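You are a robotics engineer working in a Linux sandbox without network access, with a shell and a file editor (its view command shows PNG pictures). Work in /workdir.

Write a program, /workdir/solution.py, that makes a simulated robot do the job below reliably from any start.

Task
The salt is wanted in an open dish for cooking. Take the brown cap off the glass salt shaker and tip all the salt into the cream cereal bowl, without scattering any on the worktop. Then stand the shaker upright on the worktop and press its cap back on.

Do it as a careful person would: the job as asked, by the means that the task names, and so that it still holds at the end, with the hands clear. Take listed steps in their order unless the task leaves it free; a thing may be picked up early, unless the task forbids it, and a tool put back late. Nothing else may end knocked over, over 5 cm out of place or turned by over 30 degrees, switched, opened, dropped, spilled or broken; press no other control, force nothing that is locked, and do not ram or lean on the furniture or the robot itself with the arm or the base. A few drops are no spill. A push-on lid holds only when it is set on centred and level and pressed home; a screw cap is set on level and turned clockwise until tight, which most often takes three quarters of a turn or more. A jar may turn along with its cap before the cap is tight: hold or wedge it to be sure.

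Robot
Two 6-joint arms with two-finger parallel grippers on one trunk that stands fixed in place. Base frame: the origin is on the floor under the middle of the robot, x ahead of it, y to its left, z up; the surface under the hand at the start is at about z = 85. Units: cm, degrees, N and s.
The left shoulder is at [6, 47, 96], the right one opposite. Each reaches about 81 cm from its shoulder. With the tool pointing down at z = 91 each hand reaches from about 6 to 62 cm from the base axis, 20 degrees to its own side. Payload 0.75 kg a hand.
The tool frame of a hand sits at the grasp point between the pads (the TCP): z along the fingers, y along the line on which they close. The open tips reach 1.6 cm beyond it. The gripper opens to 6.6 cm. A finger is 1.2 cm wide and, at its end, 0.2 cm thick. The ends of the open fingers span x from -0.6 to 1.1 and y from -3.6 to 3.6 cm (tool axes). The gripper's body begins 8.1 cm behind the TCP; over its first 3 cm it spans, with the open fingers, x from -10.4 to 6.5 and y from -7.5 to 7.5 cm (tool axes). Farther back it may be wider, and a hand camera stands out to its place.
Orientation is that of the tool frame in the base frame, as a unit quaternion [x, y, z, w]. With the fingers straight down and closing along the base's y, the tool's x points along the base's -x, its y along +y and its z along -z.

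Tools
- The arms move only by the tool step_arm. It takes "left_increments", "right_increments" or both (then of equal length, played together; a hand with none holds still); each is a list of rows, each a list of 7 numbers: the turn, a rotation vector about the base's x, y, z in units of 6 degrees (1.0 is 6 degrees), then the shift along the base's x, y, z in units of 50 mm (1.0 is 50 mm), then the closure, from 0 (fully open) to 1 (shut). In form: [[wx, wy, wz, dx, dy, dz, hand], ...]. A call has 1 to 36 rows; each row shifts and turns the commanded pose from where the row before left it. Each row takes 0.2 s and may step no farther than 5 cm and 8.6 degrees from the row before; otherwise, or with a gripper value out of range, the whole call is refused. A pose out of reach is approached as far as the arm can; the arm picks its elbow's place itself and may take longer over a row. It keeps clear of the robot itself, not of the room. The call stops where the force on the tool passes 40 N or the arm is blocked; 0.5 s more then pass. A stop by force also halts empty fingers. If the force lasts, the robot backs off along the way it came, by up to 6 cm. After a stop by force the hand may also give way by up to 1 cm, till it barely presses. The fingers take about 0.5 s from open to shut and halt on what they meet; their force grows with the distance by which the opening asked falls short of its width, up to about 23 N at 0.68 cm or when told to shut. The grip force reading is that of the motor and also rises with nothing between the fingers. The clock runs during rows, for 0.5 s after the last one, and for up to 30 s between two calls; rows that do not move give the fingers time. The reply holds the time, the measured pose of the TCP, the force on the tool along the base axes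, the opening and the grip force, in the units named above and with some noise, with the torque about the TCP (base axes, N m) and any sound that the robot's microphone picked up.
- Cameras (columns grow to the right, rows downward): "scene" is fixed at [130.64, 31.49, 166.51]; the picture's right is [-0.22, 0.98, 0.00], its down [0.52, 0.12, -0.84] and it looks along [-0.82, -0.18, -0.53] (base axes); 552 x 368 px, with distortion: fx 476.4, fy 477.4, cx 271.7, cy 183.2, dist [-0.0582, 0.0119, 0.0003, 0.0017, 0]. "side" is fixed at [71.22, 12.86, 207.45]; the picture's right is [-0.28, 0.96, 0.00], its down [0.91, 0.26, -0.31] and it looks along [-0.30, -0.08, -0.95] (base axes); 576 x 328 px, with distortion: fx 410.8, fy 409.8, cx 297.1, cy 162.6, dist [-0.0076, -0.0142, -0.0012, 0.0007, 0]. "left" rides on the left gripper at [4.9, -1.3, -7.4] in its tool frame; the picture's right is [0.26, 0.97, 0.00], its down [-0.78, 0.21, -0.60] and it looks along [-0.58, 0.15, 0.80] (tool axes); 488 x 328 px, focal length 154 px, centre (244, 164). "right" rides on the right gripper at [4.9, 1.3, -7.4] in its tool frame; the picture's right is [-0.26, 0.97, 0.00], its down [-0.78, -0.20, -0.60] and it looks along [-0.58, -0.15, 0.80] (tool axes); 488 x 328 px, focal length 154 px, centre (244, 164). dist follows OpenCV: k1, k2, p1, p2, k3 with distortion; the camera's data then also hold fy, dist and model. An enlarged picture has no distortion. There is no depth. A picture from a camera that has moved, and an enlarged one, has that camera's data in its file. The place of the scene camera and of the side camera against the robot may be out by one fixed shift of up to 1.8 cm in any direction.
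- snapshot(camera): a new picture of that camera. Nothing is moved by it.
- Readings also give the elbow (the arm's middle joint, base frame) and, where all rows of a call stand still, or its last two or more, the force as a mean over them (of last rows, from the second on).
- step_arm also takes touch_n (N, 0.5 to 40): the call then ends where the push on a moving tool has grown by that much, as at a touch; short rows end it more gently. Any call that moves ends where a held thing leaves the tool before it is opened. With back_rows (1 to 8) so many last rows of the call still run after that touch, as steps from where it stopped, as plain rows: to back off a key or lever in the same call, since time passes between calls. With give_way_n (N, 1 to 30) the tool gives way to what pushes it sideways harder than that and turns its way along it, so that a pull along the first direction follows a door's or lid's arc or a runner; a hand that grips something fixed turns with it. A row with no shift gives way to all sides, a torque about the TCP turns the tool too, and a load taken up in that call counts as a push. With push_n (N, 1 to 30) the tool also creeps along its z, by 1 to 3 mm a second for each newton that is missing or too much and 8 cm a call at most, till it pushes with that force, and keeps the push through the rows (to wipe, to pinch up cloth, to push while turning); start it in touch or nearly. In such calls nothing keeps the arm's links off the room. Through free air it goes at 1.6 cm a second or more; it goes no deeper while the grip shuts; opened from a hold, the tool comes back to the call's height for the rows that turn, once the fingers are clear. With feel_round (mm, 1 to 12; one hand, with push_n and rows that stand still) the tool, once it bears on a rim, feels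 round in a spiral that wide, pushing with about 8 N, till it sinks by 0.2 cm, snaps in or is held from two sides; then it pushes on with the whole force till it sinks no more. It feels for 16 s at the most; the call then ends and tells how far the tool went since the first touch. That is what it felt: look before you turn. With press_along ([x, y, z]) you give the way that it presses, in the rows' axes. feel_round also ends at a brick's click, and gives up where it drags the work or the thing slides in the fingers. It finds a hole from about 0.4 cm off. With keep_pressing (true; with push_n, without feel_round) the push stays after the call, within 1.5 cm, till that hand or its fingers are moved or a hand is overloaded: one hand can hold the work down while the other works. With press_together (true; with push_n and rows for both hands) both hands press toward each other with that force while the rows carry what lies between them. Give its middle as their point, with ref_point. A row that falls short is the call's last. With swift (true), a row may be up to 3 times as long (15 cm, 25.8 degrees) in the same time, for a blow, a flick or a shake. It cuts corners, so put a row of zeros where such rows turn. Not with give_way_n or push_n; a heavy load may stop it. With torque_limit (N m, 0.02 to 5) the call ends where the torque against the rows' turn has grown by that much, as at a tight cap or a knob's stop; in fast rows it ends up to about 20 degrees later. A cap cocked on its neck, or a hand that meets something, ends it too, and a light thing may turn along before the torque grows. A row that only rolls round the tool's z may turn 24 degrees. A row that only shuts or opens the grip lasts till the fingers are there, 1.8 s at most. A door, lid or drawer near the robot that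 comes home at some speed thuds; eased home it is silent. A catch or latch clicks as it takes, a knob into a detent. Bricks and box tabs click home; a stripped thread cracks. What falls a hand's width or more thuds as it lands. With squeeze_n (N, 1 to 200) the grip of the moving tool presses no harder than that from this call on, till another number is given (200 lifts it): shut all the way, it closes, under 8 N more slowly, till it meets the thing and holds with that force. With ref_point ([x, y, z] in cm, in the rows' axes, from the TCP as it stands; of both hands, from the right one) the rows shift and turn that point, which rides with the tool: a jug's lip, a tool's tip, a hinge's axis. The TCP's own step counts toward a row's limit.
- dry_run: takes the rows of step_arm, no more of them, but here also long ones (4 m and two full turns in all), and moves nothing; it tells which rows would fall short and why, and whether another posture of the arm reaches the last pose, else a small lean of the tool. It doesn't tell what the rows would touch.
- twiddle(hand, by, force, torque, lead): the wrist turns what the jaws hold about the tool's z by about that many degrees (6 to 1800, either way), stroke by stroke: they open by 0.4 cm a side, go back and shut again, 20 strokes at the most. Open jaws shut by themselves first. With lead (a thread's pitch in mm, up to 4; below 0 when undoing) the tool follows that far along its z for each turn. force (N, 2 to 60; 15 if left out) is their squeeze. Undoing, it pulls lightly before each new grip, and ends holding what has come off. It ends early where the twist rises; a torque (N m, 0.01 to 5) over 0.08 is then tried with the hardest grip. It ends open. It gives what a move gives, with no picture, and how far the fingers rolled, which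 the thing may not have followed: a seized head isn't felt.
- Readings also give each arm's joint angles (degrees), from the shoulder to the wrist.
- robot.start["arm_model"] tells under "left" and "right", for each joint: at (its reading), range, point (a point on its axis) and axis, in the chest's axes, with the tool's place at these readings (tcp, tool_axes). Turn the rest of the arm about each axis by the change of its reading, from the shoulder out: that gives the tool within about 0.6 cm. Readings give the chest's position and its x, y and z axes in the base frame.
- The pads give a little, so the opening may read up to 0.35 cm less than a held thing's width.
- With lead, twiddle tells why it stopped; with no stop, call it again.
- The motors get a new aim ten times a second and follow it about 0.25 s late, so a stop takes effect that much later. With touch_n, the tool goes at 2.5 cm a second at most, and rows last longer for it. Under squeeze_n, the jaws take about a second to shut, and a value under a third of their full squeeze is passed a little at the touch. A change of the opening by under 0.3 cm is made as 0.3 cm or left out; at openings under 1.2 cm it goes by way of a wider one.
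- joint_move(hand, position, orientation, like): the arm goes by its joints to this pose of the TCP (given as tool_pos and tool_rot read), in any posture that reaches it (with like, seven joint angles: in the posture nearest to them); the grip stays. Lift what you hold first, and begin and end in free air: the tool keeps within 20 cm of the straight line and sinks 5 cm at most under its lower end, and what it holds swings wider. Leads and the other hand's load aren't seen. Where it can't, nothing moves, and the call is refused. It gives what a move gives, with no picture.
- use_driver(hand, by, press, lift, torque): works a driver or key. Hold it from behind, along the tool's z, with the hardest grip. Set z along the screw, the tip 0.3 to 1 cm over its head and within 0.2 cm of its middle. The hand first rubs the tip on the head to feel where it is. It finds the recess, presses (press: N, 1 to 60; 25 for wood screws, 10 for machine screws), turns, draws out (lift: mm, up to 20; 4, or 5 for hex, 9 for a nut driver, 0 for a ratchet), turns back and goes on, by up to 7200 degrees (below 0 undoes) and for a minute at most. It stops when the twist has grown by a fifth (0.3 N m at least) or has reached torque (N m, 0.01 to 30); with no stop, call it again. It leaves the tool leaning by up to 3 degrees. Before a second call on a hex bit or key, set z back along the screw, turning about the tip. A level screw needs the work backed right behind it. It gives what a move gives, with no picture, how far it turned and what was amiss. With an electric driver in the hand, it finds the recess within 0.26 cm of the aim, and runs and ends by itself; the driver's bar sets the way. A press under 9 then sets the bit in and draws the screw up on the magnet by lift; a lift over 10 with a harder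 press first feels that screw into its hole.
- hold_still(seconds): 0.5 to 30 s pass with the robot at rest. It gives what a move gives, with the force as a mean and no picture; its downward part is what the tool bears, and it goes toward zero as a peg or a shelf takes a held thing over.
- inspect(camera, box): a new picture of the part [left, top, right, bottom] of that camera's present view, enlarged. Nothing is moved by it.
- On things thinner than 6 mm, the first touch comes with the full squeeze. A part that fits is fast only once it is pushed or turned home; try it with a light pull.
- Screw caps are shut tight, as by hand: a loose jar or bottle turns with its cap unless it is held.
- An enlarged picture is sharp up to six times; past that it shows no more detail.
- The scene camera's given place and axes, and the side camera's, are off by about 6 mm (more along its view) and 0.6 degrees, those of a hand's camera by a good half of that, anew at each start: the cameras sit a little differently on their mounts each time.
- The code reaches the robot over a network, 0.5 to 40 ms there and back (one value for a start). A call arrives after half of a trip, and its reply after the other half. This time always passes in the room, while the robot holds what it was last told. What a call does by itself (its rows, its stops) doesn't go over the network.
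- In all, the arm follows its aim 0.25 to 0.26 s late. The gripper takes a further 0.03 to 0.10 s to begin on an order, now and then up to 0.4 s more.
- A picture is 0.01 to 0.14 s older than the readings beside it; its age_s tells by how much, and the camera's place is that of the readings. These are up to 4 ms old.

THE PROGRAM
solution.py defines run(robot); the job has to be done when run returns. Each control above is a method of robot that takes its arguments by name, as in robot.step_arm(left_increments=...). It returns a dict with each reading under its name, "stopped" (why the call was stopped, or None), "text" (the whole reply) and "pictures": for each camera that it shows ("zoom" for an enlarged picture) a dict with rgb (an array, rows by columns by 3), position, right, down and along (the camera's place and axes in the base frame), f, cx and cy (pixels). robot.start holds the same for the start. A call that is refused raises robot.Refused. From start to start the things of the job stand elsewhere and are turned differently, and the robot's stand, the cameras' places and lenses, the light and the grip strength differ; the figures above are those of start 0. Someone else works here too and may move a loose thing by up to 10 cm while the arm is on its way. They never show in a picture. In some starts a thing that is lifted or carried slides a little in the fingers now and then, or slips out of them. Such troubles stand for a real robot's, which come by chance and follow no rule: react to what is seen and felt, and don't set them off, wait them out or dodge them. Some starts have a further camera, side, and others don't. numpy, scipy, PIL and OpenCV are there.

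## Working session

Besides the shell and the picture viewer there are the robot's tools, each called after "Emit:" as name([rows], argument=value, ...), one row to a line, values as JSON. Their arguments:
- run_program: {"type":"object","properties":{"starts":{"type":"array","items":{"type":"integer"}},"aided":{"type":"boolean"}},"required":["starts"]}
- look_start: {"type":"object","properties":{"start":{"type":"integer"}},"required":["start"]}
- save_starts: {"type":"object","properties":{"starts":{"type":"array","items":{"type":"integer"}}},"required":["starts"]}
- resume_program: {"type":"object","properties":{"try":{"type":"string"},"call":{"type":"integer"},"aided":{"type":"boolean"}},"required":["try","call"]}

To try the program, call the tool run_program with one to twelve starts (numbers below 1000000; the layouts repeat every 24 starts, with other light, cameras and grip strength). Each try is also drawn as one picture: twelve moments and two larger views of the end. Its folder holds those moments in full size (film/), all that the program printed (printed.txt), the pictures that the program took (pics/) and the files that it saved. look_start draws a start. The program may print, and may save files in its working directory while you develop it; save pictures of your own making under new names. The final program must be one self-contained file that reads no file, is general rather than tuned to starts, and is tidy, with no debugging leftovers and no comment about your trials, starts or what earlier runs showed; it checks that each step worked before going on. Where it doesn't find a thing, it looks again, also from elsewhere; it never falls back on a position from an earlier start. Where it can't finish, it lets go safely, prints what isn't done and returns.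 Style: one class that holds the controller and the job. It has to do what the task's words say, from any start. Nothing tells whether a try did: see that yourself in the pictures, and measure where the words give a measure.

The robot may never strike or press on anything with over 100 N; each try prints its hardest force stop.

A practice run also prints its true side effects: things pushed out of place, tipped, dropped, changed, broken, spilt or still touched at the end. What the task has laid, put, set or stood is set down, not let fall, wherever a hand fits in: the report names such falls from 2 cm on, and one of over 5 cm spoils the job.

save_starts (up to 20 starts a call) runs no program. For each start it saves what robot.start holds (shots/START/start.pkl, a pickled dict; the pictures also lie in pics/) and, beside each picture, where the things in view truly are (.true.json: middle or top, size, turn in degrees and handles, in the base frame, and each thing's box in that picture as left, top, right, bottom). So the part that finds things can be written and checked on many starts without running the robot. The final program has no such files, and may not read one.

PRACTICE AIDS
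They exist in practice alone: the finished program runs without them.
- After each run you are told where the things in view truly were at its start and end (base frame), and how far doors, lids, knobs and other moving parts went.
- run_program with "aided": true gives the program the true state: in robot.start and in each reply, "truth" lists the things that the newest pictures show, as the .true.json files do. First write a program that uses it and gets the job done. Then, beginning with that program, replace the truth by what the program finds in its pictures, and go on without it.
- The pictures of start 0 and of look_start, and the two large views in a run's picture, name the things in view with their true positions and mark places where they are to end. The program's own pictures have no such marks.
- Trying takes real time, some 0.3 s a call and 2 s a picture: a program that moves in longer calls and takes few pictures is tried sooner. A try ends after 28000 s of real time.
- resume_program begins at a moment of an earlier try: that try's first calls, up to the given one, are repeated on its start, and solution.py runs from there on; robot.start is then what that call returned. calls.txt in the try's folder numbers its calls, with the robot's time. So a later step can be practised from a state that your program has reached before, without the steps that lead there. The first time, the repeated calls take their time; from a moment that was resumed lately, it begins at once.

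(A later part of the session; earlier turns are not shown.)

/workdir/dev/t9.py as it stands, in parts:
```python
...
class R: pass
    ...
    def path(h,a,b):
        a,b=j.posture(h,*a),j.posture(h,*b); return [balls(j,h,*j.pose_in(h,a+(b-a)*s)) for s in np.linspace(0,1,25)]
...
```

Emit:
run_program(starts=[200,201,202,203,204,205,206,207,208,209,210,211])

```text
start 200: the program ran to its end; ended at 183 s after 198 calls; force stops 0; side effects: none; picture: runs/042_start200/film.png
truly, at the start (base frame, cm): salt shaker middle [59.1, -1.6, 90.2], turned -100.0 degrees; cereal bowl middle [42.5, -10.3, 88.4], turned -47.0 degrees; middle worktop top [60.0, -11.0, 85.0], turned -90.0 degrees; lid middle [59.1, -1.6, 96.0], turned -100.0 degrees; right plus key middle [39.0, 35.6, 85.7], slid to -0.0 (shut 0.0, open 0.2); right minus key middle [39.0, 39.8, 85.7], slid to -0.0 (shut 0.0, open 0.2)
truly, at the end (base frame, cm): salt shaker middle [43.2, 11.0, 90.2], turned -112.0 degrees; cereal bowl middle [42.5, -10.3, 88.4], turned -47.0 degrees; middle worktop top [60.0, -11.0, 85.0], turned -90.0 degrees; right ring button middle [39.0, 44.0, 85.7], slid to -0.0 (shut 0.0, open 0.2); right minus key middle [39.0, 39.8, 85.7], slid to -0.0 (shut 0.0, open 0.2); right plus key middle [39.0, 35.6, 85.7], slid to -0.0 (shut 0.0, open 0.2); left plus key middle [39.0, 67.6, 85.7], slid to -0.0 (shut 0.0, open 0.2); lid middle [43.2, 11.0, 96.0], turned -110.0 degrees; left minus key middle [39.0, 71.8, 85.7], slid to -0.0 (shut 0.0, open 0.2)
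truly, parts that move: right plus key slides from 0 (shut) to 2 (open) mm: -0 at the start, -0 to -0 on the way, -0 at the end; right minus key slides from 0 (shut) to 2 (open) mm: -0 at the start, -0 to -0 on the way, -0 at the end; right ring button slides from 0 (shut) to 2 (open) mm: -0 at the start, -0 to -0 on the way, -0 at the end; left plus key slides from 0 (shut) to 2 (open) mm: -0 at the start, -0 to -0 on the way, -0 at the end; left minus key slides from 0 (shut) to 2 (open) mm: -0 at the start, -0 to -0 on the way, -0 at the end; cutlery drawer slides from 0 (shut) to 400 (open) mm: 0 at the start, 0 to 0 on the way, 0 at the end; grill control flap turns from 0 (shut) to 42 (open) degrees: -0 at the start, -0 to -0 on the way, -0 at the end

start 201: the program ran to its end; ended at 199 s after 214 calls; force stops 0; side effects: none; picture: runs/042_start201/film.png
truly, at the start (base frame, cm): salt shaker middle [53.2, -6.1, 90.2], turned 150.0 degrees; cereal bowl middle [43.5, -23.4, 88.4], turned 55.0 degrees; middle worktop top [55.0, -11.0, 85.0], turned -90.0 degrees; right ring button middle [34.0, 44.0, 85.7], slid to -0.0 (shut 0.0, open 0.2); right minus key middle [34.0, 39.8, 85.7], slid to -0.0 (shut 0.0, open 0.2); right plus key middle [34.0, 35.6, 85.7], slid to -0.0 (shut 0.0, open 0.2); lid middle [53.2, -6.1, 96.0], turned 150.0 degrees; left plus key middle [34.0, 67.6, 85.7], slid to -0.0 (shut 0.0, open 0.2); left minus key middle [34.0, 71.8, 85.7], slid to -0.0 (shut 0.0, open 0.2); left ring button middle [34.0, 76.0, 85.7], slid to -0.0 (shut 0.0, open 0.2); lid middle [49.8, 85.4, 106.8], turned -18.0 degrees
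truly, at the end (base frame, cm): salt shaker middle [43.0, -2.6, 90.2], turned 149.0 degrees; cereal bowl middle [43.5, -23.4, 88.4], turned 55.0 degrees; middle worktop top [55.0, -11.0, 85.0], turned -90.0 degrees; right ring button middle [34.0, 44.0, 85.7], slid to -0.0 (shut 0.0, open 0.2); right minus key middle [34.0, 39.8, 85.7], slid to -0.0 (shut 0.0, open 0.2); right plus key middle [34.0, 35.6, 85.7], slid to -0.0 (shut 0.0, open 0.2); lid middle [43.0, -2.6, 96.0], turned 157.0 degrees; left plus key middle [34.0, 67.6, 85.7], slid to -0.0 (shut 0.0, open 0.2); left minus key middle [34.0, 71.8, 85.7], slid to -0.0 (shut 0.0, open 0.2)
truly, parts that move: right ring button slides from 0 (shut) to 2 (open) mm: -0 at the start, -0 to -0 on the way, -0 at the end; right minus key slides from 0 (shut) to 2 (open) mm: -0 at the start, -0 to -0 on the way, -0 at the end; right plus key slides from 0 (shut) to 2 (open) mm: -0 at the start, -0 to -0 on the way, -0 at the end; left plus key slides from 0 (shut) to 2 (open) mm: -0 at the start, -0 to -0 on the way, -0 at the end; left minus key slides from 0 (shut) to 2 (open) mm: -0 at the start, -0 to -0 on the way, -0 at the end; left ring button slides from 0 (shut) to 2 (open) mm: -0 at the start, -0 to -0 on the way, -0 at the end; cutlery drawer slides from 0 (shut) to 400 (open) mm: 0 at the start, 0 to 0 on the way, 0 at the end
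Setback: stopped in row 7 (right hand): the held thing left the tool; the commanded pose is now the measured one

start 202: the program ran to its end; ended at 151 s after 152 calls; force stops 0; side effects: none; picture: runs/042_start202/film.png
truly, at the start (base frame, cm): salt shaker middle [37.3, 18.8, 90.2], turned -134.0 degrees; cereal bowl middle [43.4, -11.1, 88.4], turned 126.0 degrees; middle worktop top [60.0, -1.0, 85.0], turned -90.0 degrees; lid middle [37.3, 18.8, 96.0], turned -134.0 degrees; right plus key middle [39.0, 45.6, 85.7], slid to -0.0 (shut 0.0, open 0.2); right minus key middle [39.0, 49.8, 85.7], slid to -0.0 (shut 0.0, open 0.2)
truly, at the end (base frame, cm): salt shaker middle [41.8, 14.2, 90.2], turned -139.0 degrees; cereal bowl middle [43.4, -11.1, 88.4], turned 126.0 degrees; middle worktop top [60.0, -1.0, 85.0], turned -90.0 degrees; right plus key middle [39.0, 45.6, 85.7], slid to -0.0 (shut 0.0, open 0.2); right minus key middle [39.0, 49.8, 85.7], slid to -0.0 (shut 0.0, open 0.2); right ring button middle [39.0, 54.0, 85.7], slid to -0.0 (shut 0.0, open 0.2); lid middle [41.8, 14.2, 96.0], turned -117.0 degrees
truly, parts that move: right plus key slides from 0 (shut) to 2 (open) mm: -0 at the start, -0 to -0 on the way, -0 at the end; right minus key slides from 0 (shut) to 2 (open) mm: -0 at the start, -0 to -0 on the way, -0 at the end; right ring button slides from 0 (shut) to 2 (open) mm: -0 at the start, -0 to -0 on the way, -0 at the end; grill control flap turns from 0 (shut) to 42 (open) degrees: -0 at the start, -0 to -0 on the way, -0 at the end; cutlery drawer slides from 0 (shut) to 400 (open) mm: 0 at the start, 0 to 0 on the way, 0 at the end

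start 203: the program ran to its end; ended at 137 s after 145 calls; force stops 0; side effects: none; picture: runs/042_start203/film.png
truly, at the start (base frame, cm): salt shaker middle [47.0, -3.9, 90.2], turned 89.0 degrees; cereal bowl middle [42.1, -27.2, 88.4], turned -69.0 degrees; middle worktop top [65.0, -16.0, 85.0], turned -90.0 degrees; lid middle [47.0, -3.9, 96.0], turned 89.0 degrees; right ring button middle [44.0, 39.0, 85.7], slid to -0.0 (shut 0.0, open 0.2); right minus key middle [44.0, 34.8, 85.7], slid to -0.0 (shut 0.0, open 0.2); left plus key middle [44.0, 62.6, 85.7], slid to -0.0 (shut 0.0, open 0.2); right plus key middle [44.0, 30.6, 85.7], slid to -0.0 (shut 0.0, open 0.2); lid middle [40.7, 83.4, 106.8], turned -18.0 degrees; left minus key middle [44.0, 66.8, 85.7], slid to -0.0 (shut 0.0, open 0.2); left ring button middle [44.0, 71.0, 85.7], slid to -0.0 (shut 0.0, open 0.2); soy sauce bottle middle [40.7, 83.4, 96.2], turned -18.0 degrees
truly, at the end (base frame, cm): salt shaker middle [47.9, -4.0, 90.2], turned 92.0 degrees; cereal bowl middle [42.1, -27.2, 88.4], turned -69.0 degrees; middle worktop top [65.0, -16.0, 85.0], turned -90.0 degrees; right ring button middle [44.0, 39.0, 85.7], slid to -0.0 (shut 0.0, open 0.2); right minus key middle [44.0, 34.8, 85.7], slid to -0.0 (shut 0.0, open 0.2); right plus key middle [44.0, 30.6, 85.7], slid to -0.0 (shut 0.0, open 0.2); lid middle [47.9, -4.0, 96.0], turned 97.0 degrees; left plus key middle [44.0, 62.6, 85.7], slid to -0.0 (shut 0.0, open 0.2); left minus key middle [44.0, 66.8, 85.7], slid to -0.0 (shut 0.0, open 0.2); lid middle [40.7, 83.4, 106.8], turned -18.0 degrees; left ring button middle [44.0, 71.0, 85.7], slid to -0.0 (shut 0.0, open 0.2)
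truly, parts that move: right ring button slides from 0 (shut) to 2 (open) mm: -0 at the start, -0 to -0 on the way, -0 at the end; right minus key slides from 0 (shut) to 2 (open) mm: -0 at the start, -0 to -0 on the way, -0 at the end; left plus key slides from 0 (shut) to 2 (open) mm: -0 at the start, -0 to -0 on the way, -0 at the end; right plus key slides from 0 (shut) to 2 (open) mm: -0 at the start, -0 to -0 on the way, -0 at the end; left minus key slides from 0 (shut) to 2 (open) mm: -0 at the start, -0 to -0 on the way, -0 at the end; left ring button slides from 0 (shut) to 2 (open) mm: -0 at the start, -0 to -0 on the way, -0 at the end; cutlery drawer slides from 0 (shut) to 400 (open) mm: 0 at the start, 0 to 0 on the way, 0 at the end; grill control flap turns from 0 (shut) to 42 (open) degrees: -0 at the start, -0 to -0 on the way, -0 at the end

start 204: the program ran to its end; ended at 184 s after 189 calls; force stops 0; side effects: none; picture: runs/042_start204/film.png
truly, at the start (base frame, cm): salt shaker middle [46.8, 14.6, 90.2], turned -28.0 degrees; cereal bowl middle [42.2, -6.1, 88.4], turned -79.0 degrees; middle worktop top [60.0, 9.0, 85.0], turned -90.0 degrees; lid middle [46.8, 14.6, 96.0], turned -28.0 degrees; dish rack middle [61.8, -39.9, 97.4], turned -90.0 degrees; drip tray middle [61.1, -43.5, 88.4], turned -90.0 degrees
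truly, at the end (base frame, cm): salt shaker middle [43.1, 15.1, 90.2], turned -28.0 degrees; cereal bowl middle [42.2, -6.1, 88.4], turned -79.0 degrees; middle worktop top [60.0, 9.0, 85.0], turned -90.0 degrees; right plus key middle [39.0, 55.6, 85.7], slid to -0.0 (shut 0.0, open 0.2); right minus key middle [39.0, 59.8, 85.7], slid to -0.0 (shut 0.0, open 0.2); lid middle [43.1, 15.1, 96.0], turned -25.0 degrees; right ring button middle [39.0, 64.0, 85.7], slid to -0.0 (shut 0.0, open 0.2)
truly, parts that move: right plus key slides from 0 (shut) to 2 (open) mm: -0 at the start, -0 to -0 on the way, -0 at the end; right minus key slides from 0 (shut) to 2 (open) mm: -0 at the start, -0 to -0 on the way, -0 at the end; right ring button slides from 0 (shut) to 2 (open) mm: -0 at the start, -0 to -0 on the way, -0 at the end; cutlery drawer slides from 0 (shut) to 400 (open) mm: 0 at the start, 0 to 0 on the way, 0 at the end; grill control flap turns from 0 (shut) to 42 (open) degrees: -0 at the start, -0 to -0 on the way, -0 at the end

start 205: the program ran to its end; ended at 194 s after 220 calls; force stops 0; side effects: none; picture: runs/042_start205/film.png
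truly, at the start (base frame, cm): salt shaker middle [54.1, 4.1, 90.2], turned -37.0 degrees; cereal bowl middle [45.5, -12.5, 88.4], turned -21.0 degrees; middle worktop top [60.0, -1.0, 85.0], turned -90.0 degrees; lid middle [54.1, 4.1, 96.0], turned -37.0 degrees
truly, at the end (base frame, cm): salt shaker middle [45.6, 8.8, 90.2], turned -36.0 degrees; cereal bowl middle [45.5, -12.5, 88.4], turned -21.0 degrees; middle worktop top [60.0, -1.0, 85.0], turned -90.0 degrees; right plus key middle [39.0, 45.6, 85.7], slid to -0.0 (shut 0.0, open 0.2); right minus key middle [39.0, 49.8, 85.7], slid to -0.0 (shut 0.0, open 0.2); right ring button middle [39.0, 54.0, 85.7], slid to -0.0 (shut 0.0, open 0.2); lid middle [45.6, 8.8, 96.0], turned -43.0 degrees
truly, parts that move: right plus key slides from 0 (shut) to 2 (open) mm: -0 at the start, -0 to -0 on the way, -0 at the end; right minus key slides from 0 (shut) to 2 (open) mm: -0 at the start, -0 to -0 on the way, -0 at the end; right ring button slides from 0 (shut) to 2 (open) mm: -0 at the start, -0 to -0 on the way, -0 at the end; cutlery drawer slides from 0 (shut) to 400 (open) mm: 0 at the start, 0 to 0 on the way, 0 at the end; grill control flap turns from 0 (shut) to 42 (open) degrees: -0 at the start, -0 to -0 on the way, -0 at the end

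start 206: the program ran to its end; ended at 143 s after 144 calls; force stops 0; side effects: none; picture: runs/042_start206/film.png
truly, at the start (base frame, cm): salt shaker middle [36.1, 20.5, 90.2], turned 134.0 degrees; cereal bowl middle [48.0, -5.8, 88.4], turned 128.0 degrees; middle worktop top [60.0, 9.0, 85.0], turned -90.0 degrees; lid middle [36.1, 20.5, 96.0], turned 134.0 degrees; dish rack middle [61.8, -39.9, 97.4], turned -90.0 degrees; drip tray middle [61.1, -43.5, 88.4], turned -90.0 degrees
truly, at the end (base frame, cm): salt shaker middle [41.1, 12.9, 90.2], turned 122.0 degrees; cereal bowl middle [48.0, -5.8, 88.4], turned 128.0 degrees; middle worktop top [60.0, 9.0, 85.0], turned -90.0 degrees; right plus key middle [39.0, 55.6, 85.7], slid to -0.0 (shut 0.0, open 0.2); right minus key middle [39.0, 59.8, 85.7], slid to -0.0 (shut 0.0, open 0.2); right ring button middle [39.0, 64.0, 85.7], slid to -0.0 (shut 0.0, open 0.2); lid middle [41.1, 12.9, 96.0], turned 146.0 degrees
truly, parts that move: right plus key slides from 0 (shut) to 2 (open) mm: -0 at the start, -0 to -0 on the way, -0 at the end; right minus key slides from 0 (shut) to 2 (open) mm: -0 at the start, -0 to -0 on the way, -0 at the end; right ring button slides from 0 (shut) to 2 (open) mm: -0 at the start, -0 to -0 on the way, -0 at the end; cutlery drawer slides from 0 (shut) to 400 (open) mm: 0 at the start, 0 to 0 on the way, 0 at the end; grill control flap turns from 0 (shut) to 42 (open) degrees: -0 at the start, -0 to -0 on the way, -0 at the end

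start 207: the program ran to its end; ended at 169 s after 168 calls; force stops 0; side effects: none; picture: runs/042_start207/film.png
truly, at the start (base frame, cm): salt shaker middle [44.0, -1.3, 90.2], turned 150.0 degrees; cereal bowl middle [64.1, -26.4, 88.4], turned -48.0 degrees; middle worktop top [60.0, -11.0, 85.0], turned -90.0 degrees; lid middle [44.0, -1.3, 96.0], turned 150.0 degrees; right plus key middle [39.0, 35.6, 85.7], slid to -0.0 (shut 0.0, open 0.2)
truly, at the end (base frame, cm): salt shaker middle [45.4, -1.3, 90.2], turned 147.0 degrees; cereal bowl middle [64.1, -26.4, 88.4], turned -48.0 degrees; middle worktop top [60.0, -11.0, 85.0], turned -90.0 degrees; right minus key middle [39.0, 39.8, 85.7], slid to -0.0 (shut 0.0, open 0.2); right plus key middle [39.0, 35.6, 85.7], slid to -0.0 (shut 0.0, open 0.2); lid middle [45.4, -1.3, 96.0], turned 150.0 degrees
truly, parts that move: right plus key slides from 0 (shut) to 2 (open) mm: -0 at the start, -0 to -0 on the way, -0 at the end; right ring button slides from 0 (shut) to 2 (open) mm: -0 at the start, -0 to -0 on the way, -0 at the end; right minus key slides from 0 (shut) to 2 (open) mm: -0 at the start, -0 to -0 on the way, -0 at the end; left plus key slides from 0 (shut) to 2 (open) mm: -0 at the start, -0 to -0 on the way, -0 at the end; left minus key slides from 0 (shut) to 2 (open) mm: -0 at the start, -0 to -0 on the way, -0 at the end; cutlery drawer slides from 0 (shut) to 400 (open) mm: 0 at the start, 0 to 0 on the way, 0 at the end; grill control flap turns from 0 (shut) to 42 (open) degrees: -0 at the start, -0 to -0 on the way, -0 at the end
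Setback: stopped in row 7 (right hand): the held thing left the tool; the commanded pose is now the measured one

start 208: the program ran to its end; ended at 150 s after 163 calls; force stops 0; side effects: none; picture: runs/042_start208/film.png
truly, at the start (base frame, cm): salt shaker middle [49.3, 10.8, 90.2], turned -102.0 degrees; cereal bowl middle [56.2, -13.5, 88.4], turned 28.0 degrees; middle worktop top [60.0, -1.0, 85.0], turned -90.0 degrees; lid middle [49.3, 10.8, 96.0], turned -102.0 degrees
truly, at the end (base frame, cm): salt shaker middle [50.4, 10.9, 90.2], turned -100.0 degrees; cereal bowl middle [56.2, -13.5, 88.4], turned 28.0 degrees; middle worktop top [60.0, -1.0, 85.0], turned -90.0 degrees; right plus key middle [39.0, 45.6, 85.7], slid to -0.0 (shut 0.0, open 0.2)
truly, parts that move: right plus key slides from 0 (shut) to 2 (open) mm: -0 at the start, -0 to -0 on the way, -0 at the end; right minus key slides from 0 (shut) to 2 (open) mm: -0 at the start, -0 to -0 on the way, -0 at the end; right ring button slides from 0 (shut) to 2 (open) mm: -0 at the start, -0 to -0 on the way, -0 at the end; cutlery drawer slides from 0 (shut) to 400 (open) mm: 0 at the start, 0 to 0 on the way, 0 at the end; grill control flap turns from 0 (shut) to 42 (open) degrees: -0 at the start, -0 to -0 on the way, -0 at the end

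start 209: the program ran to its end; ended at 135 s after 139 calls; force stops 0; side effects: none; picture: runs/042_start209/film.png
truly, at the start (base frame, cm): salt shaker middle [47.0, 10.3, 90.2], turned 4.0 degrees; cereal bowl middle [51.1, -15.8, 88.4], turned -35.0 degrees; middle worktop top [60.0, -1.0, 85.0], turned -90.0 degrees; lid middle [47.0, 10.3, 96.0], turned 4.0 degrees
truly, at the end (base frame, cm): salt shaker middle [48.3, 9.9, 90.2], turned 2.0 degrees; cereal bowl middle [51.1, -15.8, 88.4], turned -35.0 degrees; middle worktop top [60.0, -1.0, 85.0], turned -90.0 degrees; right plus key middle [39.0, 45.6, 85.7], slid to -0.0 (shut 0.0, open 0.2); right minus key middle [39.0, 49.8, 85.7], slid to -0.0 (shut 0.0, open 0.2); right ring button middle [39.0, 54.0, 85.7], slid to -0.0 (shut 0.0, open 0.2); lid middle [48.3, 9.9, 96.0], turned 8.0 degrees
truly, parts that move: right plus key slides from 0 (shut) to 2 (open) mm: -0 at the start, -0 to -0 on the way, -0 at the end; right minus key slides from 0 (shut) to 2 (open) mm: -0 at the start, -0 to -0 on the way, -0 at the end; right ring button slides from 0 (shut) to 2 (open) mm: -0 at the start, -0 to -0 on the way, -0 at the end; cutlery drawer slides from 0 (shut) to 400 (open) mm: 0 at the start, 0 to 0 on the way, 0 at the end; grill control flap turns from 0 (shut) to 42 (open) degrees: -0 at the start, -0 to -0 on the way, -0 at the end

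start 210: the program ran to its end; ended at 182 s after 194 calls; force stops 0; side effects: none; picture: runs/042_start210/film.png
truly, at the start (base frame, cm): salt shaker middle [66.3, 9.9, 90.2], turned 109.0 degrees; cereal bowl middle [43.7, -9.6, 88.4], turned 66.0 degrees; middle worktop top [65.0, 4.0, 85.0], turned -90.0 degrees; lid middle [66.3, 9.9, 96.0], turned 109.0 degrees
truly, at the end (base frame, cm): salt shaker middle [44.8, 11.6, 90.2], turned 112.0 degrees; cereal bowl middle [43.7, -9.6, 88.4], turned 66.0 degrees; middle worktop top [65.0, 4.0, 85.0], turned -90.0 degrees; lid middle [44.8, 11.6, 96.0], turned 118.0 degrees
truly, parts that move: right plus key slides from 0 (shut) to 2 (open) mm: -0 at the start, -0 to -0 on the way, -0 at the end; right minus key slides from 0 (shut) to 2 (open) mm: -0 at the start, -0 to -0 on the way, -0 at the end; right ring button slides from 0 (shut) to 2 (open) mm: -0 at the start, -0 to -0 on the way, -0 at the end; cutlery drawer slides from 0 (shut) to 400 (open) mm: 0 at the start, 0 to 0 on the way, 0 at the end; grill control flap turns from 0 (shut) to 42 (open) degrees: -0 at the start, -0 to -0 on the way, -0 at the end

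start 211: the program ran to its end; ended at 138 s after 144 calls; force stops 0; side effects: none; picture: runs/042_start211/film.png
truly, at the start (base frame, cm): salt shaker middle [48.2, -2.0, 90.2], turned -83.0 degrees; cereal bowl middle [60.9, -16.9, 88.4], turned 96.0 degrees; middle worktop top [60.0, -11.0, 85.0], turned -90.0 degrees; right ring button middle [39.0, 44.0, 85.7], slid to -0.0 (shut 0.0, open 0.2); right minus key middle [39.0, 39.8, 85.7], slid to -0.0 (shut 0.0, open 0.2); right plus key middle [39.0, 35.6, 85.7], slid to -0.0 (shut 0.0, open 0.2); lid middle [48.2, -2.0, 96.0], turned -83.0 degrees; left plus key middle [39.0, 67.6, 85.7], slid to -0.0 (shut 0.0, open 0.2); left minus key middle [39.0, 71.8, 85.7], slid to -0.0 (shut 0.0, open 0.2); left ring button middle [39.0, 76.0, 85.7], slid to -0.0 (shut 0.0, open 0.2)
truly, at the end (base frame, cm): salt shaker middle [49.0, -2.1, 90.2], turned -81.0 degrees; cereal bowl middle [60.9, -16.9, 88.4], turned 96.0 degrees; middle worktop top [60.0, -11.0, 85.0], turned -90.0 degrees; right ring button middle [39.0, 44.0, 85.7], slid to -0.0 (shut 0.0, open 0.2); right minus key middle [39.0, 39.8, 85.7], slid to -0.0 (shut 0.0, open 0.2); lid middle [49.0, -2.1, 96.0], turned -76.0 degrees
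truly, parts that move: right ring button slides from 0 (shut) to 2 (open) mm: -0 at the start, -0 to -0 on the way, -0 at the end; right minus key slides from 0 (shut) to 2 (open) mm: -0 at the start, -0 to -0 on the way, -0 at the end; right plus key slides from 0 (shut) to 2 (open) mm: -0 at the start, -0 to -0 on the way, -0 at the end; left plus key slides from 0 (shut) to 2 (open) mm: -0 at the start, -0 to -0 on the way, -0 at the end; left minus key slides from 0 (shut) to 2 (open) mm: -0 at the start, -0 to -0 on the way, -0 at the end; left ring button slides from 0 (shut) to 2 (open) mm: -0 at the start, -0 to -0 on the way, -0 at the end; cutlery drawer slides from 0 (shut) to 400 (open) mm: 0 at the start, 0 to 0 on the way, 0 at the end; grill control flap turns from 0 (shut) to 42 (open) degrees: -0 at the start, -0 to -0 on the way, -0 at the end
```

```bash
cd /workdir; ls runs | tail -15; ls runs/042_start208; ls runs/042_start208/pics | tail -8; cat runs/042_start208/printed.txt; diff solution.py dev/main.py && echo same; wc solution.py
```

```text
041_start82
041_start86
041_start93
042_start200
042_start201
042_start202
042_start203
042_start204
042_start205
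042_start206
042_start207
042_start208
042_start209
042_start210
042_start211
calls.txt
film
film.png
pics
printed.txt
solution.py
167_left.json
167_left.png
168_zoom.json
168_zoom.png
177_left.json
177_left.png
178_zoom.json
178_zoom.png
same
 1064  6731 53326 solution.py
```

View /workdir/runs/042_start208/film.png

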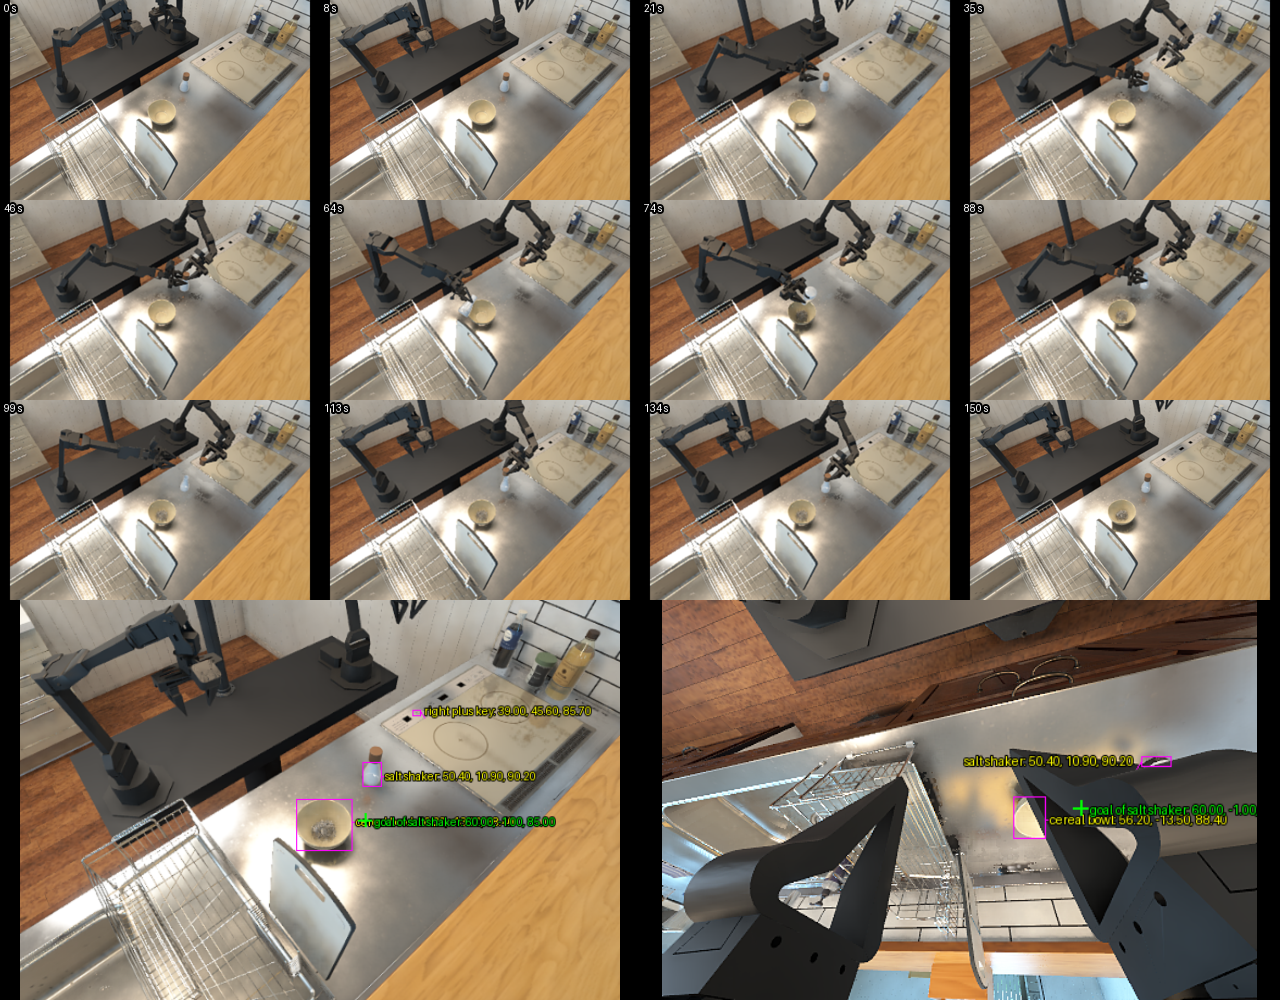

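```bash
cd /workdir; cat > /tmp/mont.py <<'E'
import sys,glob,os
from PIL import Image, ImageDraw
run=sys.argv[1]
ds=sorted(glob.glob(f'runs/{run}_start*'))
W,H=320,260
im=Image.new('RGB',(W*4,H*((len(ds)+3)//4)))
for i,d in enumerate(ds):
    z=sorted(glob.glob(d+'/pics/*_zoom.png'))[-1]
    a=Image.open(z).convert('RGB'); a.thumbnail((W,H))
    im.paste(a,((i%4)*W,(i//4)*H))
    ImageDraw.Draw(im).text(((i%4)*W+3,(i//4)*H+3),d.split('start')[-1]+' '+os.path.basename(z),fill=(255,255,0))
im.save(f'/tmp/zoom_{run}.png')
E
python3 /tmp/mont.py 042; ls runs/042_start208/film; for d in runs/042_start*; do echo $d; cat $d/printed.txt; done
```

```text
00_0s.png
01_8s.png
02_21s.png
03_35s.png
04_46s.png
05_64s.png
06_74s.png
07_88s.png
08_99s.png
09_113s.png
10_134s.png
11_150s.png
runs/042_start200
runs/042_start201
Setback: stopped in row 7 (right hand): the held thing left the tool; the commanded pose is now the measured one
runs/042_start202
runs/042_start203
runs/042_start204
runs/042_start205
runs/042_start206
runs/042_start207
Setback: stopped in row 7 (right hand): the held thing left the tool; the commanded pose is now the measured one
runs/042_start208
runs/042_start209
runs/042_start210
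runs/042_start211
```

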